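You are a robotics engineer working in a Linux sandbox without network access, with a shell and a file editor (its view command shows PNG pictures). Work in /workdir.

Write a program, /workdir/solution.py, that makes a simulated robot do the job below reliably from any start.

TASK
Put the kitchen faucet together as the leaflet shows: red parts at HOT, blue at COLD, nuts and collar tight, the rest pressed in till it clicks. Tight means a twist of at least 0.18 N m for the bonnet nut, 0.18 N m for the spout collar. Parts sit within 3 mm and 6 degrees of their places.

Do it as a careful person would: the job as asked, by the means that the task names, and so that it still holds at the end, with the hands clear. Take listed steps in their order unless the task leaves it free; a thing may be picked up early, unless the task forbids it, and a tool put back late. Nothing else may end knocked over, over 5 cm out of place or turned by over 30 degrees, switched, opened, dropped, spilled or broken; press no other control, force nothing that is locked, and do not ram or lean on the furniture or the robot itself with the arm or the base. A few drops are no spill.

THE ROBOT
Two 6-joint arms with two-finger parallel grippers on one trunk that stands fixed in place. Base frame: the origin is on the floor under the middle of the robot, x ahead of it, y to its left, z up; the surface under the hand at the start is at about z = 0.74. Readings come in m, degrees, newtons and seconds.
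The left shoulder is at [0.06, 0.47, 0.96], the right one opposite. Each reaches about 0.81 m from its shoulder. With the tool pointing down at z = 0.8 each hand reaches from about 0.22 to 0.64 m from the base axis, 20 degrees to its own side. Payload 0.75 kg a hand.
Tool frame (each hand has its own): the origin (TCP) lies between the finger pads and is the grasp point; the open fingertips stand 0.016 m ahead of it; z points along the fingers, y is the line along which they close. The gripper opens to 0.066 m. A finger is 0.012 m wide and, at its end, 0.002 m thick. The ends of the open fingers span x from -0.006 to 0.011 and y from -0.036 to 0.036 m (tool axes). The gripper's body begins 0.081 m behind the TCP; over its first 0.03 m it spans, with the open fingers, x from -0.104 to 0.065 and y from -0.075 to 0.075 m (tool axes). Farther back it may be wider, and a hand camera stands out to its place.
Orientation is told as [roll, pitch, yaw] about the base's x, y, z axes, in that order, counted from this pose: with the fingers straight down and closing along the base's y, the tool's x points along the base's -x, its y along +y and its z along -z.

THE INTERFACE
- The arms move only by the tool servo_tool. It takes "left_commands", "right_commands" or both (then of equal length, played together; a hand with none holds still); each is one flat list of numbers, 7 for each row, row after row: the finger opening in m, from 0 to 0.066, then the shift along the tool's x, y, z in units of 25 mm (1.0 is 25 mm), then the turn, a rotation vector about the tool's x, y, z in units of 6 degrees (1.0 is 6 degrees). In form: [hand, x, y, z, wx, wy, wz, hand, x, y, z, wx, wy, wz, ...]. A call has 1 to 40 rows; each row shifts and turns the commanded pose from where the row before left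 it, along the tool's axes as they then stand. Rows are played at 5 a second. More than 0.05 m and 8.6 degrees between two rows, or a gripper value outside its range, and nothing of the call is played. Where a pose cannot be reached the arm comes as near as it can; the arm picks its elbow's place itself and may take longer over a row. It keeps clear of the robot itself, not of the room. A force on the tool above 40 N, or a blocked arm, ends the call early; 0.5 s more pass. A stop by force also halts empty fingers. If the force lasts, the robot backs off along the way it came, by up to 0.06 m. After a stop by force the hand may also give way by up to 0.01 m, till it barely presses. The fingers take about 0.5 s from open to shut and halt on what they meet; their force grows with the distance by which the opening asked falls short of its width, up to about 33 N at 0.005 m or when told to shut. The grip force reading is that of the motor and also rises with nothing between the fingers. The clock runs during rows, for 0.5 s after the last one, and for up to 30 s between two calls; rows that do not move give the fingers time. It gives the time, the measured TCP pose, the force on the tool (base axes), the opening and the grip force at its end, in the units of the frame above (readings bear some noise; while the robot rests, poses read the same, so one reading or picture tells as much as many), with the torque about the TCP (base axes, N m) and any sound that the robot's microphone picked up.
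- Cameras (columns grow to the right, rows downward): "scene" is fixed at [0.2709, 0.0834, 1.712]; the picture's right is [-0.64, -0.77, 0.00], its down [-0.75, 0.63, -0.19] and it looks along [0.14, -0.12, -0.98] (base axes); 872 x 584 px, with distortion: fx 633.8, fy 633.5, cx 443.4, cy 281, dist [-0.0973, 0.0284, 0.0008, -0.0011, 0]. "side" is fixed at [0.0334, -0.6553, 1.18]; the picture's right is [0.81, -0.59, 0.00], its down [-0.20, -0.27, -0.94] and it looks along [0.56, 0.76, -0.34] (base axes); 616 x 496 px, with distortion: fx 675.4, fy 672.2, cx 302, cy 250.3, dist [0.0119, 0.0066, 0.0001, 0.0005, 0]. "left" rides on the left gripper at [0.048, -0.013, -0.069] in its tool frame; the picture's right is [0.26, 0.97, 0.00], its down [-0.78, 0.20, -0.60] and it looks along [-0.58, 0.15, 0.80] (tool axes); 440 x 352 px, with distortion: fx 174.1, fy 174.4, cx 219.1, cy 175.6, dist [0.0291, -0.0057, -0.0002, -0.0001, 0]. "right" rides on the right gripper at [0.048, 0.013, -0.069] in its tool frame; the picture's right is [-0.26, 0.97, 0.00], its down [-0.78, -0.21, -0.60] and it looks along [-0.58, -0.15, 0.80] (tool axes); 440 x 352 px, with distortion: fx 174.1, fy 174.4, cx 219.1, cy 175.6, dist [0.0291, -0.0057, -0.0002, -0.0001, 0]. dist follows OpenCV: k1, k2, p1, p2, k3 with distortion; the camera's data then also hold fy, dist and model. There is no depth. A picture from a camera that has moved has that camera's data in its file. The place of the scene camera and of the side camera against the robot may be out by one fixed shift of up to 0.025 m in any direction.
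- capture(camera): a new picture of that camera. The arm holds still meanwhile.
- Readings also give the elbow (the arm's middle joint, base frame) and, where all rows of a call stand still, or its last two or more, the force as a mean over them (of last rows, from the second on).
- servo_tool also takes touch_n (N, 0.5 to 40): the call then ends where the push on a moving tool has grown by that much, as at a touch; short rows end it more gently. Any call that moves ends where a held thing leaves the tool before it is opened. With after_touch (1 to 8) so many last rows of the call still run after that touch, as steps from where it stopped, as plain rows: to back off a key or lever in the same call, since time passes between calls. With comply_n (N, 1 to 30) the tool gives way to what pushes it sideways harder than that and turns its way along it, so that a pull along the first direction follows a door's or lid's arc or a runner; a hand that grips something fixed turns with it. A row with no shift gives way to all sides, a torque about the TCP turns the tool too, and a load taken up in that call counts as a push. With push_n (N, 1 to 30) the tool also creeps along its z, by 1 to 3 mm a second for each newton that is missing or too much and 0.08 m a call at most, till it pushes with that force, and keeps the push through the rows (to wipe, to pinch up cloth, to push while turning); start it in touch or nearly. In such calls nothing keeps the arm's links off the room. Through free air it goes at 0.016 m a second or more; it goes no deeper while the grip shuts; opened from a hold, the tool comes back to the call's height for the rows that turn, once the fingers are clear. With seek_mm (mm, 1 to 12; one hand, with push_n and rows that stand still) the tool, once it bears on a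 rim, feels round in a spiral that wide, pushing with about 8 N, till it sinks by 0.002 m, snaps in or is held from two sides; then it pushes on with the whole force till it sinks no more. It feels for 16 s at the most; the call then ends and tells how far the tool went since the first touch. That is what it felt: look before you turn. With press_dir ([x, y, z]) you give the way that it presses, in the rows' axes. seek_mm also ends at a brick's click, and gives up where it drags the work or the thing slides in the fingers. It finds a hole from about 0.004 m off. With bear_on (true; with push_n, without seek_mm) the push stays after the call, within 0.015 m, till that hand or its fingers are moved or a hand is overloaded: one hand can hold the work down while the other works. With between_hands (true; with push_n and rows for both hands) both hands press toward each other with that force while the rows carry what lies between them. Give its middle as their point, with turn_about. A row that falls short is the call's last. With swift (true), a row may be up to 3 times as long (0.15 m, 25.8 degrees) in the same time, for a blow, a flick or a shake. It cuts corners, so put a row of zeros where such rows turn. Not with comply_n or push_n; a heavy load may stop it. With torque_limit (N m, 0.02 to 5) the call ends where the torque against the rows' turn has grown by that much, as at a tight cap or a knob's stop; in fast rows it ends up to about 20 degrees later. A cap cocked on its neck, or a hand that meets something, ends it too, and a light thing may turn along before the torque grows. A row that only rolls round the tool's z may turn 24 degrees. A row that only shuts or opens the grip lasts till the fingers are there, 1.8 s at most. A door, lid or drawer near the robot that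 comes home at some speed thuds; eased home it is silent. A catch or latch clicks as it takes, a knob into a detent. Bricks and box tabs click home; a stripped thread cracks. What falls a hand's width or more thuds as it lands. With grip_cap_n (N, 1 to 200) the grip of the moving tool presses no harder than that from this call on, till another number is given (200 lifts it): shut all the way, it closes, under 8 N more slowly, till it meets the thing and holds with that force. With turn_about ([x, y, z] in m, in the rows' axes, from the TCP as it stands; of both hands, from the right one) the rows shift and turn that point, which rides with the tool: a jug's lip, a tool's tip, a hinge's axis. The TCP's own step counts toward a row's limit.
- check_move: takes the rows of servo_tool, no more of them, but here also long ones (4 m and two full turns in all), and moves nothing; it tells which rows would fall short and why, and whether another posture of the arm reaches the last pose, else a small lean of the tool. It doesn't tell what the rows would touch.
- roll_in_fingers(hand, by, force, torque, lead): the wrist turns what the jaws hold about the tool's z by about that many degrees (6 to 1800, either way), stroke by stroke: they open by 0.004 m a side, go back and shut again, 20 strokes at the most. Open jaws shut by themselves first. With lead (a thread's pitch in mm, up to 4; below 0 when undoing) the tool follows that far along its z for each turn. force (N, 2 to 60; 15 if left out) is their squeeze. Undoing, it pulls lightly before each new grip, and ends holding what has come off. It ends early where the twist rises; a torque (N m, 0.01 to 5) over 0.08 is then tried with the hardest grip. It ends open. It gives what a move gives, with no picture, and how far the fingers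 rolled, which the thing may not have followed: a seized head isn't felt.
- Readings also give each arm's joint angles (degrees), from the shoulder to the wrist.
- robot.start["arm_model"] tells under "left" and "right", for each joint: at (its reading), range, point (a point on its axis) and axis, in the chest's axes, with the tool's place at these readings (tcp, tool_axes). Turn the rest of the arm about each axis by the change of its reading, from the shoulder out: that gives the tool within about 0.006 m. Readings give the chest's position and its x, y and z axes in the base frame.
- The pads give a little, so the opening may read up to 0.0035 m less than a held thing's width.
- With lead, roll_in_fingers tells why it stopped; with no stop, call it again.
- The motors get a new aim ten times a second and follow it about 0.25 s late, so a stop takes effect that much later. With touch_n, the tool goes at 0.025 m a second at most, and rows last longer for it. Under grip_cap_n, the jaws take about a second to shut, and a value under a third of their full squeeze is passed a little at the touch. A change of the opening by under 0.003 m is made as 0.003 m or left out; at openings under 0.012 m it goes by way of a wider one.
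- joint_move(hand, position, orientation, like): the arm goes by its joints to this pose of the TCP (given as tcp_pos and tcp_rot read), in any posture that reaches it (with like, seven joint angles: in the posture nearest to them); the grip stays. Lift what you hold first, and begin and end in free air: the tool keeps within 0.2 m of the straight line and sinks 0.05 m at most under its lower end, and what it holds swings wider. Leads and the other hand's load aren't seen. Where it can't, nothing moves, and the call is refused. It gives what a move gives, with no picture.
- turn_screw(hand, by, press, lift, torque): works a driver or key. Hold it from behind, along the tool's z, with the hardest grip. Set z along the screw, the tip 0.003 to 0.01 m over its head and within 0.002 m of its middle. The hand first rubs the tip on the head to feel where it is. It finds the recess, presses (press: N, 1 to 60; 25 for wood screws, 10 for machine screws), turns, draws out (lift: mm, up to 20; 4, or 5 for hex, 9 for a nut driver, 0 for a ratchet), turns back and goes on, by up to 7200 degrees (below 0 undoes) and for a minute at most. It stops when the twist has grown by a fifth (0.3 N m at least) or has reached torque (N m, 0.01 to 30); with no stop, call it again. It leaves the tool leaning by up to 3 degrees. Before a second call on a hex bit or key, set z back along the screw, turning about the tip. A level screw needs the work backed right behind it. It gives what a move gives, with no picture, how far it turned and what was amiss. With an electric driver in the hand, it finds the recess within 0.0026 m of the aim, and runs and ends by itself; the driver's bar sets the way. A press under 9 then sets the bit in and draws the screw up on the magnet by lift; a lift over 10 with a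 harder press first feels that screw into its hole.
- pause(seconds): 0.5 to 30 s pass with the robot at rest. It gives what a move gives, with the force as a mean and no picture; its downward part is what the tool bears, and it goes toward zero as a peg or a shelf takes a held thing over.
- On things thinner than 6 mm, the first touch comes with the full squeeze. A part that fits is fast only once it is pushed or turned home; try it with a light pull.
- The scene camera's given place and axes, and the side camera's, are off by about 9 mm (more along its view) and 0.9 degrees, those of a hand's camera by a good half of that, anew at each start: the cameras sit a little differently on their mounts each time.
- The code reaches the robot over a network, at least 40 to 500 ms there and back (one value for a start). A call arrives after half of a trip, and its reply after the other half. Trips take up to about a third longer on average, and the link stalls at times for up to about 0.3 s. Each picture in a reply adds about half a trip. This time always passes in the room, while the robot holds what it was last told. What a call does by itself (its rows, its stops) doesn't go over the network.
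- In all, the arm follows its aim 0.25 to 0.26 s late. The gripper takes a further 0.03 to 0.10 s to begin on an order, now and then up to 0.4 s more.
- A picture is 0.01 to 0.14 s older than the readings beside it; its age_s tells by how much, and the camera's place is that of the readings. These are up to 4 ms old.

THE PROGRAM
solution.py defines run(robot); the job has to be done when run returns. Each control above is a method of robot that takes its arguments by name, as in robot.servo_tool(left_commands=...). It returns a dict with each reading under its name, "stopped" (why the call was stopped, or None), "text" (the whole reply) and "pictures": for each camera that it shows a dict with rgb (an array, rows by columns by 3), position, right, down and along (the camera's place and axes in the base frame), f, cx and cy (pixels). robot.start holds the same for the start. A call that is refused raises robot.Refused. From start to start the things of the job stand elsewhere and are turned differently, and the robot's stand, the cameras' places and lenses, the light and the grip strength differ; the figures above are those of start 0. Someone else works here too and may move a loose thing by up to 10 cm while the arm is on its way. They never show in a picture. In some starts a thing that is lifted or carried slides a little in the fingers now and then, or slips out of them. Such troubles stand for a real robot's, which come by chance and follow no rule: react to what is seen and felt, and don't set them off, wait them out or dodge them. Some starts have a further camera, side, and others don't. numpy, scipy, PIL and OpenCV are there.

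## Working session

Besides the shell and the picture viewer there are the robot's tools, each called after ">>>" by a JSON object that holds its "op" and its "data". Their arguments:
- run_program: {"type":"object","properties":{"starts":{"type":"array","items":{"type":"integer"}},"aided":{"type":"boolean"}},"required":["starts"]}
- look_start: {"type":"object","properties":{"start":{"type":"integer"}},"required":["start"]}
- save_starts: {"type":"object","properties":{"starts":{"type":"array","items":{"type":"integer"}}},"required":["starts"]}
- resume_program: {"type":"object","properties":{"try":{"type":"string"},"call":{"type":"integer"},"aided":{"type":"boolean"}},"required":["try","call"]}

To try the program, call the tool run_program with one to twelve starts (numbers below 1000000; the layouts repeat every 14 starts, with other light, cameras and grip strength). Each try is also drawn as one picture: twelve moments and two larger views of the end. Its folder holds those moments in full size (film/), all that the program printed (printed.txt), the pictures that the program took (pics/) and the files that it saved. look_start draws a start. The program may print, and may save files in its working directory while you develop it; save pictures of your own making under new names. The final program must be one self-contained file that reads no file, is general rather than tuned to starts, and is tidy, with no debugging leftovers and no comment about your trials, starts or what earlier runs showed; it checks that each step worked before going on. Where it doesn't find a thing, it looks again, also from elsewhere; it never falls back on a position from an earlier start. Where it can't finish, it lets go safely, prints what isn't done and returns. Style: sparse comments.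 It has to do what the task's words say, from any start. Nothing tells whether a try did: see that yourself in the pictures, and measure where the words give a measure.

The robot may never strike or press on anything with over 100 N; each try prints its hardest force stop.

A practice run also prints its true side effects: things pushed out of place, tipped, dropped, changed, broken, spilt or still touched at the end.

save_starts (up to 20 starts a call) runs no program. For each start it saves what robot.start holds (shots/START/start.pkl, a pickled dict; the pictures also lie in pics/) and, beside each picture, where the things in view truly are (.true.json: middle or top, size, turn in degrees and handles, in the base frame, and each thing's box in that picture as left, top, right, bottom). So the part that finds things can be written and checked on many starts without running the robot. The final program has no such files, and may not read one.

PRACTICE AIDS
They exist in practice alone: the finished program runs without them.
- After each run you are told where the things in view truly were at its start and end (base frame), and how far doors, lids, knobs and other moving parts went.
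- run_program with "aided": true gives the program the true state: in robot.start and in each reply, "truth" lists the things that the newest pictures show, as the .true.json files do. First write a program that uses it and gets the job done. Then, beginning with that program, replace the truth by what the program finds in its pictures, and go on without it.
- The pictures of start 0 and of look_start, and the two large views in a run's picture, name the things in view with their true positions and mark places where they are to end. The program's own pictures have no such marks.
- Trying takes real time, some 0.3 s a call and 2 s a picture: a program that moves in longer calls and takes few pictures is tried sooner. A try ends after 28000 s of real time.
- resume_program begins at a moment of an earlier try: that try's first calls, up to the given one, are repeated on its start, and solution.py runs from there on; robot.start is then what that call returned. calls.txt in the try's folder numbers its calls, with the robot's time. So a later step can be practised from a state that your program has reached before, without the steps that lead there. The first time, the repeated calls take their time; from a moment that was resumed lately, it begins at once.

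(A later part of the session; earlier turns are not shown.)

```bash
cd /workdir; sed -n 1,290p src/f_job.py
```

```text
# ---------------------------------------------------------------- the job

class Recipe:
    """How a part is taken and fitted, in mm: the grip's height over its foot, the fingers' opening and the widths that they
    may close to; the foot's height over the port where it hovers, at the rims it has to pass, at rest and at home.
    The force, in N, is the hardest that it's pressed with."""

    def __init__(self, grip, opening, widths, hover, rims, rest, home, finish, force, leans=(0, 10, 20, 28, 35, 42)):
        self.grip, self.opening, self.hover, self.rest, self.home = np.array([grip, opening, hover, rest, home]) * MM
        self.widths, self.rims = np.array(widths) * MM, np.array(rims) * MM
        self.finish, self.force, self.leans = finish, force, np.array(leans) * DEG

    def holds(self, width):
        return self.widths[0] < width < self.widths[1]

    def grasp(self, azimuth, lean):
        """The tool's pose in the part's frame."""
        return hand_pose(self.grip * UP, azimuth, lean) @ pose(-PAD)

    def seat(self, port):
        return port + (PORT_TOP + self.home) * UP


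RECIPES = {
    BUSHING: Recipe(27, 42, (22.5, 28), 3, [0], -17, -20, "push", 28),
    **dict.fromkeys((RED_CARTRIDGE, BLUE_CARTRIDGE), Recipe(36, 38, (12, 17.5), 3, [0], -24, -25, "push", 20)),
    COLLAR: Recipe(16, 56, (35, 42), 12, [9, 0], -5.5, -10.3, "screw", 4),
    NUT: Recipe(11, 54, (32, 38.5), 6, [0], -5, -10, "screw", 4),
    SPOUT: Recipe(85, 45, (14.5, 19), 20, [15], -23, -26, "click", 40, (45, 50, 55)),
    HANDLE: Recipe(25, 42, (19, 30), 34, [31], 17, 14.7, "click", 40),
    **dict.fromkeys((RED_BUTTON, BLUE_BUTTON), Recipe(13.3, 34, (14, 19), 50, [], 46, 42.3, "click", 28))}
STEPS = [(BUSHING, MIDDLE), (RED_CARTRIDGE, HOT), (BLUE_CARTRIDGE, COLD), (COLLAR, MIDDLE), (NUT, HOT), (NUT, COLD),
         (SPOUT, MIDDLE), (HANDLE, HOT), (HANDLE, COLD), (RED_BUTTON, HOT), (BLUE_BUTTON, COLD)]
# The left hand's x, y, z, azimuth and lean; the right hand's are their mirror images.
VIEWS = [(-.13, .11, 1.04, -15, 5), (-.06, .2, 1.03, -90, 0), (-.08, .14, 1.03, 50, 0), (-.21, .17, .94, -10, 0),
         (-.19, .05, .92, -80, 0), (-.17, .04, .93, 30, 0), (-.06, .07, .93, -40, 10), (0, .03, .92, -50, 30)]
PARK, WATCH = (-.25, .3, 1.02, 0, 0), (-.21, .08, 1.08, -20, 15)
ROUND_ABOUT = np.arange(-180, 180, 15) * DEG
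ROLLED_OVER = np.array([-25, -30, -35, -40]) * DEG  # leans that reach under the spout
TIGHT, PITCH = .3, .005 / (1050 * DEG)


def stance(arm, x, y, z, azimuth, lean):
    return hand_pose([x, arm.sign * y, z], arm.sign * azimuth * DEG, lean * DEG)


def raised(T, by):
    return pose(by * UP) @ T


def backed(T, by):
    return T @ pose(-by * UP)


def approach(shape, T):
    """The tool's pose before a grasp, with the fingertips over the part."""
    return backed(T, min(shape.height - RECIPES[shape].grip + .026, .05) / -T[2, 2])


class Descent:
    """A held part that goes down upright over a point, with heights counted from there."""

    def __init__(self, arm, point, yaw):
        self.arm, self.T = arm, upright(point, yaw)

    def at(self, z):
        return raised(self.T, z) @ inv(self.arm.held)

    @property
    def foot(self):
        return self.arm.held[:3, 3]

    @property
    def level(self):
        return apply(self.arm.tool, self.foot)[2] - self.T[2, 3]

    def push(self, z, force=0):
        self.arm.move(self.at(z), .004, load=-force * UP, tip=self.foot)

    def enter(self, rim, rest):
        """Takes the foot past a rim, feeling for the hole if it catches."""
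        caught = lambda: self.level > max(rim - .0035, (rim + rest) / 2)
        self.push(max(rim - .005, rest))
        if caught():
            self.push(self.level, 3)
        if caught():
            self.arm.seek()
        return not caught()

    def nestle(self):
        """Feels for a shallow hole, and goes on from the pose in which the part found it."""
        self.arm.seek()
        self.T = raised(self.arm.tool @ self.arm.held, -self.level)

    def press(self, recipe, most):
        """Presses the part on, harder and harder, and tells whether it got to where it should."""
        depth = self.level
        with contextlib.suppress(Trouble):
            for force in range(4, most + 1, 4):
                if self.arm.sounds or recipe.finish == "push" and force > 18 and depth < recipe.home + MM:
                    break
                self.push(min(self.level, recipe.rest), force)
                depth = self.level
            self.push(depth)
        if recipe.finish == "click":
            return bool(self.arm.sounds)
        return depth < (recipe.rest if recipe.finish == "screw" else recipe.home) + .003


class Job:
    def __init__(self, robot):
        self.arms, self.room = [Arm(robot, side) for side in ("left", "right")], Room()
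        self.arm, self.done, self.surveys, self.faults = None, 0, 0, (Trouble, robot.Refused)

    def begin(self):
        for arm in self.arms:
            arm.fold()
            arm.jump(arm.inverse(stance(arm, *PARK)))
        self.persist("finding the faucet", self.survey)

    def persist(self, name, action, *args):
        """Tries an action anew after each trouble, looking round first if a thing has gone astray."""
        astray = False
        for _ in range(8):
            try:
                if astray or any(t.state == LOST for t in self.room.things):
                    self.survey()
                    astray = False
                return action(*args)
            except self.faults as trouble:
                print(f"{name}: {trouble}")
                astray |= isinstance(trouble, Lost)
                for arm in self.arms:
                    with contextlib.suppress(*self.faults):
                        self.back_out(arm)
        raise Trouble(f"{name}: given up")

    def build(self, shape, port):
        thing = next((t for t in self.room.things if t.shape is shape and t.state == SEATED and t.on(port)), None)
        if not thing:
            for arm in self.arms:
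                if arm.thing and arm.thing.shape is not shape:
                    self.put_aside(arm)
            self.arm = next((arm for arm in self.arms if arm.thing), None) or self.fetch(shape, port)
            home = self.insert(self.arm, port)
            thing = self.release(self.arm, port)
            thing.home = home
        self.finish(thing, port)

    def back_out(self, arm):
        """Gives up a part that has left the fingers, and takes the hand out of a tight spot."""
        if arm.thing and arm.width < SHUT:
            thing, port = arm.thing, STEPS[self.done][1]
            thing.T = arm.tool @ arm.held
            if thing.on(port) and thing.p[2] < PORT_TOP + RECIPES[thing.shape].hover:
                self.release(arm, port)
            else:
                thing.state, arm.thing = LOST, None
        if arm.thing or self.room.gaps(apply(arm.tool, gripper_points(arm.width))).min() < .01:
            arm.failures.append(arm.tool)
            if not arm.thing:
                arm.grip(max(arm.opening, arm.width + .012))
            self.withdraw(arm)

    def withdraw(self, arm, by=.035):
        """Lifts a hand, or draws it back along its fingers if it's empty."""
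        here = arm.tool
        inward = pose(-by / 4 * heading(arm.azimuth(here[:3, 3])))
        goals = [raised(here, by) if arm.thing else backed(here, by), inward @ raised(here, by), raised(here, by / 2)]
        for goal in [goal for goal in goals if arm.inverse(goal) is not None][:1]:
            arm.move(goal, .008, load=0)

    def other(self, arm):
        return self.arms[arm is self.arms[0]]

    def go(self, arm, goal, opening=None):
        path = Roadmap(self.room, arm, arm.reach(goal), max(arm.width, opening or 0), self.other(arm)).find()
        if not path:
            arm.failures.append(goal)
            raise Trouble(f"no free way for the {arm.side} hand to {goal[:3, 3].round(3)}")
        arm.follow(path, opening=opening)

    def park(self, arm):
        if norm(arm.miss(stance(arm, *PARK))[:3]) > .04:
            self.go(arm, stance(arm, *PARK))

    def travel(self, arm, goal, opening=None):
        self.park(self.other(arm))
        self.go(arm, goal, opening)

    # Looking

    def look(self, arm):
        pic = arm.look()
        arm.register(pic, self.room.faucet)
        return pic

    def survey(self):
        """Calibrates both arms on the faucet and finds the loose things, each time from slightly different views."""
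        pics, turn = [], 2.4 * self.surveys
        change = np.r_[.02 * heading(turn), 15 * np.sin(turn), 0] * (self.surveys > 0)
        self.surveys += 1
        for arm in self.arms:
            taken = []
            for goal in [stance(arm, *(view + change)) for view in VIEWS]:
                if (arm.sightings or goal[2, 3] > 1) and self.room.strain(arm, [goal], gripper_points(OPEN + .02)) < 5:
                    self.travel(arm, goal, None if arm.thing else OPEN)
                    if not arm.finger_fit:
                        arm.find_fingers()
                    taken.append((self.look(arm), arm.q))
            if len(arm.sightings) < 3 or not arm.finger_fit:
                raise Trouble(f"the {arm.side} camera hasn't made out the faucet and its own fingers")
            arm.calibrate()
            for pic, q in taken:
                pic.T = arm.forward(q)[0] @ arm.eye
                pics.append(pic)
        self.room.take_stock(pics)

    def locate(self, arm, thing, wide=False):
        """Looks at a loose thing from close by. Tells how far it is from where it was thought to be."""
        pic, shape, before = self.look(arm), thing.shape, thing.p
        fits = [fit_upright([pic], shape, thing.T)]
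        if wide and shape is not SPOUT:
            yaws = thing.yaw + span(min(shape.period / 2, 45 * DEG), 11 * DEG)
            fits += [fit_upright([pic], shape, T) for T in scan([pic], shape, thing.p[:2] - .03, thing.p[:2] + .03, thing.p[2], yaws, 3)]
        fit = max(fits, key=lambda f: f.score * (1.4 if f is fits[0] else not self.room.taken(shape, f.T, thing)))
        if fit.quality < .3:
            raise thing.lost()
        thing.T = fit.T
        return norm(thing.p - before)

    def inspect(self, arm, watcher=None):
        """Measures how the part sits in the fingers, and where the faucet is."""
        shape, grip, pic = arm.thing.shape, RECIPES[arm.thing.shape].grip, arm.look()
        if arm.width < SHUT:
            raise Trouble("it has left the fingers")
        behind = copy.deepcopy(pic)
        for hull in shape.hulls():
            behind.cover(apply(inv(arm.eye) @ arm.held, hull), 5)
        arm.register(behind, self.room.faucet)
        views = [(pic, arm.eye)]
        if watcher:
            far = self.look(watcher)
            views.append((far, inv(arm.tool) @ far.T))
        pads = inv(arm.gripped) @ pose(PAD, expm([np.pi / 2, 0, 0]))
        cov = lambda deg: adjoint(pads) @ spread([1.5, 1.5, .3], [.6, .6, deg]) @ adjoint(pads).T + spread(.01, [.01, .01, 2])
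        model = HELD_SPOUT if shape is SPOUT else shape
        swivels = pads @ lattice(*[span(.006, .002)] * 2, [0], span(20 * DEG, 4 * DEG) if shape.height > .016 else [0]) @ inv(pads)
        drops = lattice([0], [0], np.arange(.012 * (shape is SPOUT), -min(shape.height - grip, .08), -.004), [0])
        fit = Fit(views, model, arm.gripped, cov(.7))
        slid = search(views, model, arm.gripped, cov(3 if shape.height > .016 else 1), (swivels[:, None] @ drops).reshape(-1, 4, 4), 5)
        sideways = norm(apply(inv(slid.T) @ arm.gripped, grip * UP)[:2])
        if slid.score > (1.2 + .12 * sideways / MM) * fit.score + 2:
            fit, arm.gripped = slid, slid.T
        if watcher:
            fit = search(views, model, fit.T, cov(.7), lattice([0], [0], [0], span(18 * DEG, DEG)))
            arm.gripped = arm.gripped @ upright([0, 0, 0], untwist(inv(arm.gripped) @ fit.T)[5])
        arm.held = fit.T
        return fit

    def check(self, arm, thing, port):
        """Tells how far over its home a part is seen to sit on a port, or None if it isn't there."""
        pic, recipe = self.look(arm), RECIPES[thing.shape]
        home = upright(recipe.seat(port), thing.yaw)
        rises = lattice([0], [0], np.arange(-.002, recipe.hover - recipe.home, .001), [0])
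        fit = search([(pic, pic.T)], thing.shape, home, spread([.4, .4, 3], [.5, .5, 4 if thing.shape.period else .01]), rises)
        if fit.quality > .33:
            thing.T = fit.T
            return fit.T[2, 3] - home[2, 3]

    # Planning

    def berth(self, arm, thing, grasp, foot, free=False):
        """The strain and the yaw of the easiest way to set a part down."""
        yaws = np.arange(0, 2 * np.pi, thing.shape.period) if thing.shape.period and not free else ROUND_ABOUT
        ends = [(yaw, upright(foot, yaw) @ grasp) for yaw in yaws]
        return self.room.easiest(arm, thing, [(yaw, [T, raised(T, .05), backed(T, .03)]) for yaw, T in ends])

    def grasp(self, arm, thing, lean):
        """The strain and the pose of the easiest grasp at a lean."""
        shape, recipe = thing.shape, RECIPES[thing.shape]
        azimuths = {HANDLE: np.arange(1, 8, 2) * np.pi / 4, SPOUT: np.array([75, 90]) * DEG}.get(shape, ROUND_ABOUT)
        ends = [(grasp, thing.T @ grasp) for grasp in (recipe.grasp(azimuth, lean) for azimuth in azimuths)]
        strain, grasp = self.room.easiest(arm, thing, [(grasp, [T, approach(shape, T), raised(T, .04)]) for grasp, T in ends])
        return strain + 4 * (lean < 0), arm, grasp

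    def plan(self, thing, foot, free=False):
        """The strain, the arm and the grasp with which a thing is best taken to a port, or to a free place."""
```

```bash
cd /workdir; sed -n 291,570p src/f_job.py
```

```text
        best = np.inf, None, None
        for leans in (RECIPES[thing.shape].leans, ROLLED_OVER)[:1 + free]:
            options = [self.grasp(arm, thing, lean) for arm in self.arms for lean in leans if best[0] > 7]
            for strain, arm, grasp in sorted(options, key=first):
                if strain < best[0]:
                    best = min(best, (strain + self.berth(arm, thing, grasp, foot, free)[0], arm, grasp), key=first)
        return best

    def effort(self, thing, T, home, later):
        """The strain of taking a thing home from a pose, with some further things in the way."""
        before = self.room.things, thing.T
        self.room.things, thing.T = self.room.things + later, T
        strain = self.plan(thing, home)[0]
        self.room.things, thing.T = before
        return strain

    def relay(self, thing, home, later=()):
        """A plan to stand a thing where it's easier to take, if that's worth it."""
        best, plan = self.effort(thing, thing.T, home, list(later)), None
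        for spot in self.room.clearings(thing, home[1]):
            if best < 7:
                break
            there, arm, grasp = self.plan(thing, spot, True)
            if there + 3 < best:
                T = upright(spot, self.berth(arm, thing, grasp, spot, True)[1])
                strain = there + 2 + self.effort(thing, T, home, list(later))
                if strain < best:
                    best, plan = strain, (arm, grasp, spot)
        return plan

    # Handling

    def choose(self, shape, port):
        loose = [t for t in self.room.things if t.shape is shape and t.state == LOOSE]
        if not loose:
            raise Lost(f"no {shape.name} in sight")
        return max(loose, key=lambda t: t.on(port) + t.p[1] * port[1])

    def stage(self, shape, port, later=()):
        """Moves a part across the table till a hand that can fit it can also take it."""
        for _ in range(4):
            thing = self.choose(shape, port)
            plan = shape is not SPOUT and self.relay(thing, RECIPES[shape].seat(port), later)
            if not plan:
                break
            arm, grasp, spot = plan
            if self.pick(arm, thing, grasp):
                self.set_down(arm, spot)
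        return thing

    def fetch(self, shape, port):
        """Gets a part into a hand. What the spout will bar the way to is moved beforehand."""
        if shape is SPOUT:
            for step in STEPS[self.done + 1:]:
                self.stage(*step, [Thing(SPOUT, upright(RECIPES[SPOUT].seat(port)))])
        for _ in range(4):
            thing = self.stage(shape, port)
            _, arm, grasp = self.plan(thing, RECIPES[shape].seat(port))
            if not arm:
                raise Lost(f"the {shape.name} is out of reach")
            if self.pick(arm, thing, grasp):
                return arm
        raise Lost(f"couldn't get hold of the {shape.name}")

    def pick(self, arm, thing, grasp):
        """Takes a thing, unless it turns out to stand elsewhere."""
        shape, recipe = thing.shape, RECIPES[thing.shape]
        goal = lambda back=0.: backed(thing.T @ grasp, back)
        self.travel(arm, approach(shape, goal()), recipe.opening)
        if self.locate(arm, thing, True) > .008:
            return False
        for back, pace in ((.016, .012), (0, .006)):
            arm.move(goal(back), pace)
            arm.settle(goal(back), within=(.8 if back == 0 else 2) * MM)
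            self.locate(arm, thing)
        arm.settle(goal(), within=MM, tries=2)
        for squeeze in (7, 200):
            arm.grip(0, grip_cap_n=squeeze)
        if not recipe.holds(arm.width):
            self.let_go(arm, recipe)
            return False
        arm.thing, arm.held, thing.state = thing, inv(arm.tool) @ thing.T, HELD
        arm.held[1, 3] -= apply(arm.held, recipe.grip * UP)[1]
        arm.gripped = arm.held
        edge = np.clip(thing.p[:2], (-.0643, -.159), (.0643, .159))
        away, reach = np.r_[thing.p[:2] - edge, 0], .035 if shape is HANDLE else shape.radius + .004
        if thing.p[2] < TABLE + 2 * MM and 0 < norm(away) < reach:
            arm.move(pose(away * (reach / norm(away) - 1) + 2 * MM * UP) @ arm.tool, .006, load=0)
        start = arm.tool
        for lift in (.02, .04, .062)[:3 if shape is SPOUT else 2]:
            arm.move(raised(start, lift), .008, load=0)
        self.inspect(arm)
        if shape is SPOUT and (arm.tool @ arm.held)[2, 3] < thing.p[2] + .035:
            arm.move(raised(arm.tool, thing.p[2] - (arm.tool @ arm.held)[2, 3]), .008, load=0)
            thing.state = LOOSE
            self.let_go(arm, recipe)
            return False
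        return True

    def let_go(self, arm, recipe):
        arm.grip(recipe.opening)
        arm.thing = None
        self.withdraw(arm, .03)

    def set_down(self, arm, spot):
        yaw = self.berth(arm, arm.thing, inv(arm.held), spot, True)[1]
        if yaw is None:
            raise Trouble(f"no room to put the {arm.thing.shape.name} down")
        down = Descent(arm, spot, yaw)
        self.travel(arm, down.at(.03))
        self.inspect(arm)
        for z in (.008, .002):
            arm.move(down.at(z), .006)
            arm.settle(down.at(z), down.foot)
        down.push(-.002)
        self.release(arm)

    def put_aside(self, arm):
        strain = lambda spot: self.berth(arm, arm.thing, inv(arm.held), spot, True)[0]
        self.set_down(arm, min(self.room.clearings(arm.thing, arm.sign * .1)[:4], key=strain))

    def release(self, arm, port=None):
        thing, thing.T = arm.thing, arm.tool @ arm.held
        thing.T = upright(np.r_[thing.p[:2], TABLE] if port is None else port + thing.p[2] * UP, thing.yaw)
        thing.state, thing.home = LOOSE if port is None else SEATED, False
        self.let_go(arm, RECIPES[thing.shape])
        return thing

    def finish(self, thing, port):
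        """Tightens or presses a part that needs it and makes sure, if need be from a second view, that it's home."""
        recipe = RECIPES[thing.shape]
        if recipe.finish == "screw":
            self.screw(thing, port)
        elif recipe.finish == "click" and not thing.home:
            thing.home = thing.shape is not SPOUT and self.tamp(thing, port)
        arm, rises = self.arm, []
        for back in (0, .03, .06):
            if back:
                self.go(arm, pose([-back / 2, 0, back / 2]) @ arm.tool)
            rise = self.check(arm, thing, port)
            if rise is not None and rise < .0028 and (thing.home or recipe.finish != "click"):
                thing.T, thing.state = upright(recipe.seat(port), thing.yaw), FITTED
                return
            rises += [] if rise is None else [rise]
        if not rises:
            raise thing.lost()
        thing.state = SEATED if recipe.finish == "screw" else LOOSE
        raise Trouble(f"the {thing.shape.name} isn't home")

    def insert(self, arm, port):
        """Seats the held part on a port, and tells whether it could also be pressed home."""
        shape, recipe = arm.thing.shape, RECIPES[arm.thing.shape]
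        strain, yaw = self.berth(arm, arm.thing, inv(arm.held), recipe.seat(port))
        if strain == np.inf:
            self.put_aside(arm)
            raise Trouble(f"the {shape.name} sits askew in the fingers")
        mouth, watcher = port + PORT_TOP * UP, self.other(arm) if shape is SPOUT else None
        self.travel(arm, Descent(arm, mouth, yaw).at(self.room.top(port) - PORT_TOP + .018))
        if watcher:
            self.go(watcher, stance(watcher, *WATCH), OPEN)
        for attempt in range(4):
            down = Descent(arm, mouth, yaw)
            self.align(down, recipe.hover, watcher)
            arm.sounds.clear()
            if all(down.enter(rim, recipe.rest) for rim in recipe.rims):
                down.push(recipe.rest)
                if watcher:
                    self.align(down, recipe.rest, watcher)
                if not len(recipe.rims) and not down.press(recipe, 8):
                    down.nestle()
                home = down.press(recipe, recipe.force)
                if home or not recipe.holds(arm.width) or attempt and down.level < recipe.rest + MM:
                    return home
            down.push(down.level)
            down.push(recipe.hover + .003)
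        raise Trouble(f"the {shape.name} won't go in")

    def tamp(self, thing, port):
        """Presses a seated part home with the fingertips, which stand as they did when they let it go."""
        arm, recipe = self.arm, RECIPES[thing.shape]
        up, tips = arm.held[:3, 2], finger_section(0, 1, 0) * [1, 0, 1]
        arm.held = pose(tips[(tips @ up).argmin()] - thing.shape.height * up, arm.held[:3, :3])
        down = Descent(arm, port + PORT_TOP * UP, thing.yaw)
        self.travel(arm, down.at(recipe.rest + .015), .008)
        self.look(arm)
        arm.move(down.at(recipe.rest + .004), .004)
        arm.settle(down.at(recipe.rest + .004), down.foot)
        arm.sounds.clear()
        home = down.press(recipe, 36)
        down.push(recipe.rest + .005)
        self.let_go(arm, recipe)
        return home

    def align(self, down, z, watcher):
        arm = down.arm
        for i in range(4):
            self.inspect(arm, watcher)
            miss = arm.miss(down.at(z), down.foot)
            if i and norm(miss[:2]) < (.5 + .3 * i) * MM and abs(miss[2]) < 2 * MM and norm(miss[3:]) < 1.5 * DEG:
                return
            if norm(miss[:3]) > 4 * MM or norm(miss[3:]) > 3 * DEG:
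                arm.move(down.at(z), .005)
            arm.settle(down.at(z), down.foot, .5 * MM)

    def strokes(self, thing, port):
        """The arm, the lean and the azimuths for the longest easy stroke round a port."""
        recipe, options = RECIPES[thing.shape], []
        home, body = pose(recipe.seat(port)), gripper_points(recipe.opening)
        for arm, lean in itertools.product(self.arms, recipe.leans):
            azimuths = arm.azimuth(port) + np.arange(60, -61, -10) * DEG
            grasps = [home @ recipe.grasp(a, lean) for a in azimuths]
            strains = np.array([self.room.strain(arm, [T, backed(T, .03)], body, thing) for T in grasps])
            options += [(strains[i:j + 1].max() ** 1.5 + 20 / (j - i), arm, lean, np.linspace(azimuths[i], azimuths[j], (j - i + 3) // 2))
                        for i, j in itertools.combinations(range(len(azimuths)), 2) if j > i + 1]
        strain, *best = min(options, key=first)
        if strain == np.inf:
            raise Trouble(f"no room to turn the {thing.shape.name}")
        return best

    def screw(self, thing, port):
        """Turns a nut down stroke by stroke, till it has twice held out against the grip."""
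        recipe = RECIPES[thing.shape]
        arm, lean, azimuths = self.strokes(thing, port)
        at = lambda azimuth: pose(thing.p) @ recipe.grasp(azimuth, lean)
        arc = lambda a, b: [q for q in (arm.inverse(at(x)) for x in np.linspace(a, b, 2 + int(abs(b - a) / (7.5 * DEG)))[1:]) if q is not None]
        self.arm, turned, tight, twists = arm, 0., 0, []
        thing.T = upright(port + np.clip(thing.p[2], PORT_TOP + recipe.home, PORT_TOP + recipe.rest) * UP)
        self.travel(arm, backed(at(azimuths[0]), .03), recipe.opening)
        arm.move(at(azimuths[0]), .01)
        self.look(arm)
        while tight < 2:
            if turned > 2000 * DEG:
                raise Trouble(f"the {thing.shape.name} doesn't get tight")
            arm.settle(at(azimuths[0]), within=1.2 * MM, tries=2)
            arm.grip(0, grip_cap_n=21 if turned < 1300 * DEG else 200)
            if not recipe.holds(arm.width):
                arm.grip(recipe.opening)
                self.withdraw(arm)
                if self.check(arm, thing, port) is None:
                    raise thing.lost()
                raise Trouble(f"the fingers missed the {thing.shape.name}")
            for a, b in zip(azimuths, azimuths[1:]):
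                arm.follow(arc(a, b), load=-3 * UP * (turned < 200 * DEG))
                twists.append(arm.torque[2])
                turned += a - b
                tight += int(np.clip((twists[-1] - np.clip(np.median(twists), .08, .2)) / TIGHT, 0, 2))
                thing.T[2, 3] = max(thing.p[2] - PITCH * (a - b), PORT_TOP + recipe.home)
                if tight >= 2:
                    break
            arm.follow(arc(a, b)[-1:], load=0, opening=recipe.opening, rest=3)
            if tight < 2:
                arm.follow(arc(b, azimuths[0]))
        self.withdraw(arm, .03)

    def leave(self):
        """Puts down what a hand still holds and takes the hands clear."""
        for arm in self.arms:
            try:
                if arm.thing:
                    self.put_aside(arm)
                self.park(arm)
            except self.faults as trouble:
                print(trouble)


def run(robot):
    job = Job(robot)
    try:
        job.begin()
        for step in STEPS:
            job.persist(step[0].name, job.build, *step)
            job.done += 1
    except job.faults as trouble:
        print(trouble)
    job.leave()
    left = [shape.name for shape, _ in STEPS[job.done:]]
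    print("Not fitted: " + ", ".join(left) if left else "The faucet is together.")
```

```bash
cd /workdir; cat devjob.py; cat stub.sh build.sh o.sh; cat lib.py; cat t42.py; cat prep.py; cat ed.py
```

```text
from dev import *
import json,functools
from PIL import Image
NAMES={'red valve cartridge':RED_CARTRIDGE,'blue valve cartridge':BLUE_CARTRIDGE,'red index button':RED_BUTTON,'blue index button':BLUE_BUTTON,'bonnet nut':NUT,'spout collar':COLLAR,'cross handle':HANDLE,'spout bushing':BUSHING,'spout board':SPOUT_BOARD,'cartridge board':CARTRIDGE_BOARD,'gooseneck spout':SPOUT}
class DevStop(Exception): pass
G=dict(job=None,rb=None,B=None,pics=[],depth=0)
def true_base(arms):
    l,r=[apply(pose(a.errors[:3])@a.base,a.points[1]) for a in arms]; d=l-r
    return upright((l+r)/2*[1,1,0],np.arctan2(d[1],d[0])-np.pi/2)@pose([-.06,0,0])
def f1(x): return '['+' '.join(f'{v:.1f}' for v in np.ravel(x))+']'
def yawof(T): return np.degrees(logm(T[:3,:3])[2])
def tiltof(T): return np.degrees(np.arccos(np.clip(T[2,2],-1,1)))
def tru(shape,p):
    rb=G['rb']; B=G['B'] if G['B'] is not None else true_base(G['job'].arms)
    c=[t for t in rb.truth or [] if NAMES.get(t['name']) is shape]
    if not c: return ''
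    pos=lambda t:apply(B@upright([*t['centre'][:2],t['foot_top_z'][0]],(t['yaw']+90)*DEG),[.0565*(shape is SPOUT),0,0])
    t=min(c,key=lambda t:norm(pos(t)-p))
    return f"| true-est {f1((pos(t)-p)*1000)} yaw {t['yaw']+90:.0f} tilt {t['tilt']}"
def log(*a): rb=G['rb']; say(rb.n,f't{rb.time:.0f}',*a)
def state(a): return f"{a.side[0]} F{f1(a.force)} Mz {a.torque[2]:.2f} w {a.width*1000:.1f}"
def partstate(a):
    T=a.tool@a.held; port=min((HOT,MIDDLE,COLD),key=lambda c:norm((T[:3,3]-c)[:2]))+PORT_TOP*UP
    return f"foot{f1((T[:3,3]-port)*1000)} tilt{f1(np.degrees(T[:2,2]))}"+(f" yaw {yawof(T):.1f}" if a.thing.shape.period else '')
def hook(cls,name,after=None,before=None):
    f=getattr(cls,name)
    @functools.wraps(f)
    def g(*a,**k):
        if G['rb'] is None: return f(*a,**k)
        c=before(*a,**k) if before else None
        r=f(*a,**k)
        if after: after(r,c,*a,**k)
        return r
    setattr(cls,name,g)
def note(pic,L):
    if G['pics']: G['pics'][-1]['L']+=L
def a_look(pic,c,a): G['pics'].append(dict(n=G['rb'].n,side=a.side,T=pic.T,eye=a.eye,w=a.width,L=[],tag='',q=a.q,held=a.held if a.thing else None)); 
hook(Arm,'look',a_look)
def a_reg(ok,T0,a,pic,model=None):
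    G['pics'][-1]['T']=pic.T; G['pics'][-1]['ok']=ok; G['reg']='reg'+(f1((untwist(inv(T0)@pic.T)*S6)[:3]) if ok else '-')
hook(Arm,'register',a_reg,lambda a,pic,model=None:pic.T)
def shname(s): return next(k for k,v in SHAPES.items() if v is s)
def mark(tag,*L):
    P=G['pics'][-1]; P['tag']=tag; P['L']+=[(shname(s),T) for s,T in L]
_fu=fit_upright
def b_loc(job,a,th,wide=False): G['fits']=[]; return th.T
def a_loc(d,T0,job,a,th,wide=False):
    f=next(f for f in G['fits'] if f.T is th.T); mark('locate',(th.shape,th.T))
    log('  locate',G['reg'],f'q {f.quality:.2f} s {f.support:.0f} alt',f1([10*g.quality for g in G['fits'] if norm(g.T[:3,3]-th.p)>.004]),'d',f1((untwist(inv(T0)@th.T)*S6)[[0,1,5]]),tru(th.shape,th.p))
import lib
def fit_upright_logged(*a):
    f=_fu(*a); G.setdefault('fits',[]).append(f); return f
lib.__dict__['fit_upright']=fit_upright_logged
hook(Job,'locate',a_loc,b_loc)
def a_insp(f,h0,job,a,w=None):
    T=a.tool@a.held
    for P in G['pics'][-1-bool(w):]: P['tag']='inspect'; P['L'].append((shname(HELD_SPOUT if a.thing.shape is SPOUT else a.thing.shape),T))
    log('  inspect'+'-SLID'*bool(norm(untwist(inv(G['g0'])@a.gripped)[:5])>1e-6),G['reg'],f'q {f.quality:.2f} s {f.support:.0f} d',f1((np.r_[apply(a.held,RECIPES[a.thing.shape].grip*UP)-apply(h0,RECIPES[a.thing.shape].grip*UP),logm(a.held[:3,:3]@h0[:3,:3].T)])*S6),f'w {a.width*1000:.1f}',partstate(a),tru(a.thing.shape,T[:3,3]))
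hook(Job,'inspect',a_insp,lambda job,a,w=None:(G.__setitem__('g0',a.gripped),a.held)[1])
hook(Arm,'seek',lambda r,c,a:log('   SEEK',str(G['rb'].log[-2][-1]['stopped'])[30:70],state(a),partstate(a),a.sounds))
def a_find(path,t0,rm):
    if len(rm.nodes)>2 or not path: log('  way',rm.arm.side[0],len(path),'rows',len(rm.nodes),'nodes',len(rm.edges),'edges',f'{time.process_time()-t0:.1f}s','toll',f'{rm.toll(path).max():.1f}' if path else '-')
hook(Roadmap,'find',a_find,lambda rm:time.process_time())
_search=search
def search_logged(*a,**k):
    G['last_fit']=f=_search(*a,**k); return f
lib.__dict__['search']=search_logged
def a_check(r,c,job,a,th,port): mark('check',(th.shape,G['last_fit'].T)); log('  CHECK',th.shape.name,G['reg'],f'rise {(r if r is not None else np.nan)*1000:.1f} q {G["last_fit"].quality:.2f} yaw {yawof(th.T):.1f}',tru(th.shape,port+UP*(PORT_TOP+RECIPES[th.shape].home)))
hook(Job,'check',a_check)
def b_pick(job,a,th,g):
    T=th.T@g; log(' pick',a.side,th.shape.name,f1(th.p*1000),f'az {np.degrees(np.arctan2(-T[1,1]*0-T[0,1],T[1,1])):.0f} lean {np.degrees(np.arccos(-T[2,2])):.0f} strain {job.room.strain(a,[T],gripper_points(RECIPES[th.shape].opening),th):.1f}')
hook(Job,'pick',None,b_pick)
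hook(Arm,'jump',None,lambda a,q:log('   STOP',str(a.reply['stopped'])[:110],a.reply.get('heard') or '') if a.reply.get('stopped') and 'sank' not in str(a.reply['stopped']) else None)
hook(Job,'set_down',lambda r,c,job,a,s:log(' set down'),lambda job,a,s:log(' set_down',f1(s*1000)))
hook(Job,'berth',lambda r,c,*a,**k:G.__setitem__('berth',r))
hook(Job,'strokes',lambda r,c,*a:log('  strokes',r[0].side,np.degrees(r[1]).round(),np.degrees(r[2][[0,-1]]).round()))
lib.__dict__['print']=lambda *a:log('TROUBLE',*[str(x)[:200] for x in a]) if G['rb'] else print(*a)
def a_follow(r,c,a,path,load=None,tip=None,**k):
    if load is not None and a.thing and norm((a.tool@a.held)[:2,3]*[1,0])<.01 and abs((a.tool@a.held)[1,3])<.12: log(f'   push {norm(a.load):.0f}',state(a),partstate(a),a.reply.get('heard') or '')
    elif load is not None and not a.thing and a.opening==0: G.setdefault('mz',[]).append(f"{a.torque[2]*100:.0f}"+(a.reply.get('heard') or '')); G['last']=state(a)
    elif G.get('mz'): log('   stroke',' '.join(G.pop('mz')),G['last'])
    elif a.reply.get('heard'): log('   heard',a.reply['heard'])
hook(Arm,'follow',a_follow)
hook(Arm,'follow',lambda r,c,a,path,load=None,tip=None,**k:G.setdefault('moves',[]).append(dict(n=G['rb'].n,side=a.side,q0=c[0],aim0=c[1],goal=path[-1],prev=path[-2] if len(path)>1 else c[0],rows=len(path),aim=a.aim,q=a.q,rub=a.rub,heft=a.heft(a.q),load=load is not None,held=a.thing.shape.name if a.thing else '',w=a.width)),lambda a,*x,**k:(a.q,a.aim))
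hook(Arm,'grip',lambda r,c,a,o,**k:log('  grip',state(a),a.squeeze,a.reply.get('heard') or '') if o==0 and k.get('grip_cap_n')==200 else None)
def a_stock(r,c,room,pics):
    job=G['job']; rb=G['rb']
    log('stock',len(pics),'pics:',', '.join(f"{t.shape.name} {f1(t.p*1000)}" for t in room.things if t.state!=FITTED))
    if G['B'] is not None and rb.truth:
        seen={(t['name'],tuple(t['centre'][:2])):t for l in rb.log[-36:] for t in l[-1].get('truth') or []}
        log('TRUTH',', '.join(f"{t['name']} {f1(apply(G['B'],t['centre'])*1000)} t{t['tilt']}" for t in seen.values() if t['name'] in NAMES))
        G['stocks']=G.get('stocks',0)+1
        if G['stocks']>2: G['stocks']=0; raise DevStop('dev: enough surveys')
    if G['B'] is None and rb.truth:
        B=true_base(job.arms); seen={(t['name'],tuple(t['centre'][:2])):t for l in rb.log[-40:] for t in l[-1].get('truth') or []}; P=[];Q=[]
        for t in seen.values():
            sh=NAMES.get(t['name'])
            for th in room.things:
                if th.shape is sh and isinstance(sh,Part) and sh is not SPOUT and norm((apply(B,t['centre'])-th.p)[:2])<.02: P.append(t['centre'][:2]); Q.append(th.p[:2])
        P,Q=np.array(P),np.array(Q); z=lambda X:(X-X.mean(0))@[1,1j]; ang=np.angle((z(Q)*z(P).conj()).sum()); R=expm(UP*ang); G['B']=pose(np.r_[Q.mean(0),0]-R@np.r_[P.mean(0),0],R); log('B',f1(G['B'][:3,3]*1000),np.degrees(ang).round(1))
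hook(Room,'take_stock',a_stock)
def save(name):
    job=G['job']; rb=G['rb']
    P(open(f'ck_{name}.pkl','wb')).dump((rb.n,[{k:v for k,v in a.__dict__.items() if k!='robot'} for a in job.arms],dict(room=job.room,done=job.done,B=G['B'],rest={k:v for k,v in job.__dict__.items() if k not in('arms','room','done','arm','faults')})))
def b_build(job,shape,port): G['stocks']=0; save(job.done); log('STEP',job.done,shape.name,f'cpu {time.process_time():.0f}')
def load(path,rb):
    arms,ex=restore(path,rb); job=Job.__new__(Job); job.__dict__.update(ex.get('rest',{})); job.arm=None; job.arms,job.room,job.done=arms,ex['room'],ex['done']; G['B']=ex['B']
    job.faults=(Trouble,getattr(rb,'Refused',Trouble)); job.__dict__.setdefault('surveys',1)
    for a in arms: a.__dict__.setdefault('failures',[])
    for t in job.room.things: t.__dict__.setdefault('state',FITTED if t.__dict__.get('fitted') else LOOSE); t.__dict__.setdefault('home',False)
    return job
def final():
    rb=G['rb']
    if not rb.truth: return
    T={}
    for c in('scene','left','right'):
        for t in rb.capture(camera=c).get('truth') or []: T[t['name'],tuple(t['centre'])]=t
    rb.truth=list(T.values()); bad=[]
    for sh,port in STEPS:
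        s=tru(sh,port+UP*(PORT_TOP+RECIPES[sh].home)); say('FINAL',sh.name,s)
def dump():
    pickle.dump(G.pop('moves',[]),open('moves.pkl','wb')); pickle.dump(G['pics'],open('pics.pkl','wb')); pickle.dump([(n,name,{a:b for a,b in k.items() if not a.endswith('commands')},r) for n,name,k,r in G['rb'].log],open('log.pkl','wb'))
def driver(ck=None,upto=len(STEPS),only=None,prep=None):
    def run(robot):
        rb=Proxy(robot); LOG[0]=None; G.update(rb=rb,B=None,pics=[]); t0=time.process_time()
        try:
            if ck:
                job=G['job']=load(ck,rb)
                for a in job.arms: a.read(robot.start) if a.side+'_tcp_pos' in robot.start else None
            else:
                job=G['job']=Job(rb); job.begin()
            try:
                for i in range(job.done,upto):
                    if prep: prep(job,i)
                    if only is None or i in only: b_build(job,*STEPS[i]); job.persist(STEPS[i][0].name,job.build,*STEPS[i])
                    job.done+=1
                save(job.done)
            except (Trouble,robot.Refused,DevStop) as t: log('GAVE UP',t); print('GAVE UP',t)
            job.leave(); final(); log('END done',job.done,f'cpu {time.process_time()-t0:.0f}'); print('done',job.done)
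        except Exception: say(traceback.format_exc()); print(traceback.format_exc()[-500:])
        finally: dump()
    return run
def picture(run,d):
    f=d['file']; j=json.load(open(f+'.json')); j=j.get('camera',j); j['rgb']=np.array(Image.open(f+'.png').convert('RGB')); p=Picture(j); p.T=d['T']
    for h in gripper_hulls(d['w']): p.cover(apply(inv(d['eye']),h))
    return p

def pictures(run):
    import glob
    D=pickle.load(open(f'/workdir/runs/{run}/pics.pkl','rb'))
    F=sorted((f[:-5] for f in glob.glob(f'/workdir/runs/{run}/pics/*.json') if f.endswith(('left.json','right.json')) and not os.path.basename(f).startswith('000')),key=lambda f:int(os.path.basename(f).split('_')[0]))
    for d,f in zip(D,F): d['file']=f; assert f.endswith(d['side']),(d['n'],f)
    return D

def shift(job,shape,spot,k=0):
    th=[t for t in job.room.things if t.shape is shape and t.state==LOOSE][k]; spot=np.array([*spot,TABLE])
    s,arm,grasp=job.plan(th,spot,True); log('DEV shift',shape.name,s)
    if arm and job.pick(arm,th,grasp): job.set_down(arm,spot)
hook(Job,'tamp',lambda r,c,job,th,port:log('  tamped',r),lambda job,th,port:log(' TAMP'))
hook(Descent,'push',lambda r,c,d,z,force=0:None if d.arm.thing else log(f'   tamp {force}',state(d.arm),f'level {d.level*1000:.1f}',d.arm.sounds))
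#!/bin/sh
cd /workdir && printf "import sys; sys.path.insert(0,'/workdir')\nfrom devjob import *\nrun=driver($1)\n" > solution.py
#!/bin/sh
cd /workdir && cat src/*.py > solution.py && python -c "import ast;ast.parse(open('solution.py').read())" && wc -l solution.py
d=$(ls -d runs/* | tail -1); [ -n "$2" ] && d=runs/$2; echo $d; sed 's/  */ /g; s/\[ /[/g; s/ \]/]/g' $d/out.txt | tail -n +${1:-1} | cut -c1-${W:-260}
import glob as _g
for _f in sorted(_g.glob('/workdir/src/*.py')): exec(compile(open(_f).read(),_f,'exec'))
import pickle,sys,time
from mont import mont
np.set_printoptions(precision=2,suppress=True,linewidth=190)
S6=np.r_[[1000]*3,[1/DEG]*3]
def overlay(pic,L,s=2,gamma=.7,crop=None,mask=True):
    """L: list of (T model->camera, model, colour)"""
    im=cv2.resize((255*(np.clip(pic.rgb[...,::-1],0,255)/255.)**gamma).astype(np.uint8),None,fx=s,fy=s,interpolation=cv2.INTER_CUBIC)
    if mask:
        cs=cv2.findContours(cv2.resize(1-pic.free,None,fx=s,fy=s,interpolation=cv2.INTER_NEAREST),cv2.RETR_LIST,cv2.CHAIN_APPROX_SIMPLE)[0]; cv2.drawContours(im,cs,-1,(255,128,0),1)
    for T,model,col in L:
        E=model(inv(T)[:3,3]); u,n,ok=pic.project(T,E)
        for p in u[ok]: cv2.circle(im,tuple(np.round(((p+.5)*s-.5)*16).astype(int).tolist()),12,col,-1,cv2.LINE_AA,4)
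    if crop is not None: im=im[crop[1]*s:crop[3]*s,crop[0]*s:crop[2]*s]
    return im
from devjob import *
run=sys.argv[1]; ns=[int(x) for x in sys.argv[2].split(',')]; s=float(sys.argv[3]) if len(sys.argv)>3 else 2
crop=eval(sys.argv[4]) if len(sys.argv)>4 else None
D=pictures(run); ims=[]
for d in D:
    if d['n'] in ns:
        p=picture(run,d); L=[(inv(p.T)@T,SHAPES[k],(0,255,0)) for k,T in d['L']]
        im=overlay(p,L,int(s),crop=crop); cv2.putText(im,f"{d['n']} {d['tag']}",(5,15),0,.5,(0,255,255),1); ims.append(im)
mont(ims,cols=int(sys.argv[5]) if len(sys.argv)>5 else 2)
from devjob import *
def under(job,i):
    if i==7: shift(job,HANDLE,(-.105,.005),0)
    if i==9:
        shift(job,BLUE_BUTTON,(-.09,-.01))
        for b in (RED_BUTTON,BLUE_BUTTON): RECIPES[b].grip=.009
def under6(job,i):
    if i==6:
        shift(job,HANDLE,(-.105,.005),0)
        G['stage']=Job.stage; Job.stage=lambda job,shape,port,later=():job.choose(shape,port)
    if i==7: Job.stage=G['stage']
def sub(f,*pairs):
    s=open(f).read()
    for a,b in zip(pairs[::2],pairs[1::2]):
        assert s.count(a)==1,(f,a,s.count(a)); s=s.replace(a,b)
    open(f,'w').write(s)
def between(f,a,b,new):
    s=open(f).read(); assert s.count(a)==1,(a,s.count(a)); i=s.index(a); j=s.index(b,i+1) if b else len(s); open(f,'w').write(s[:i]+new+s[j:])
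```

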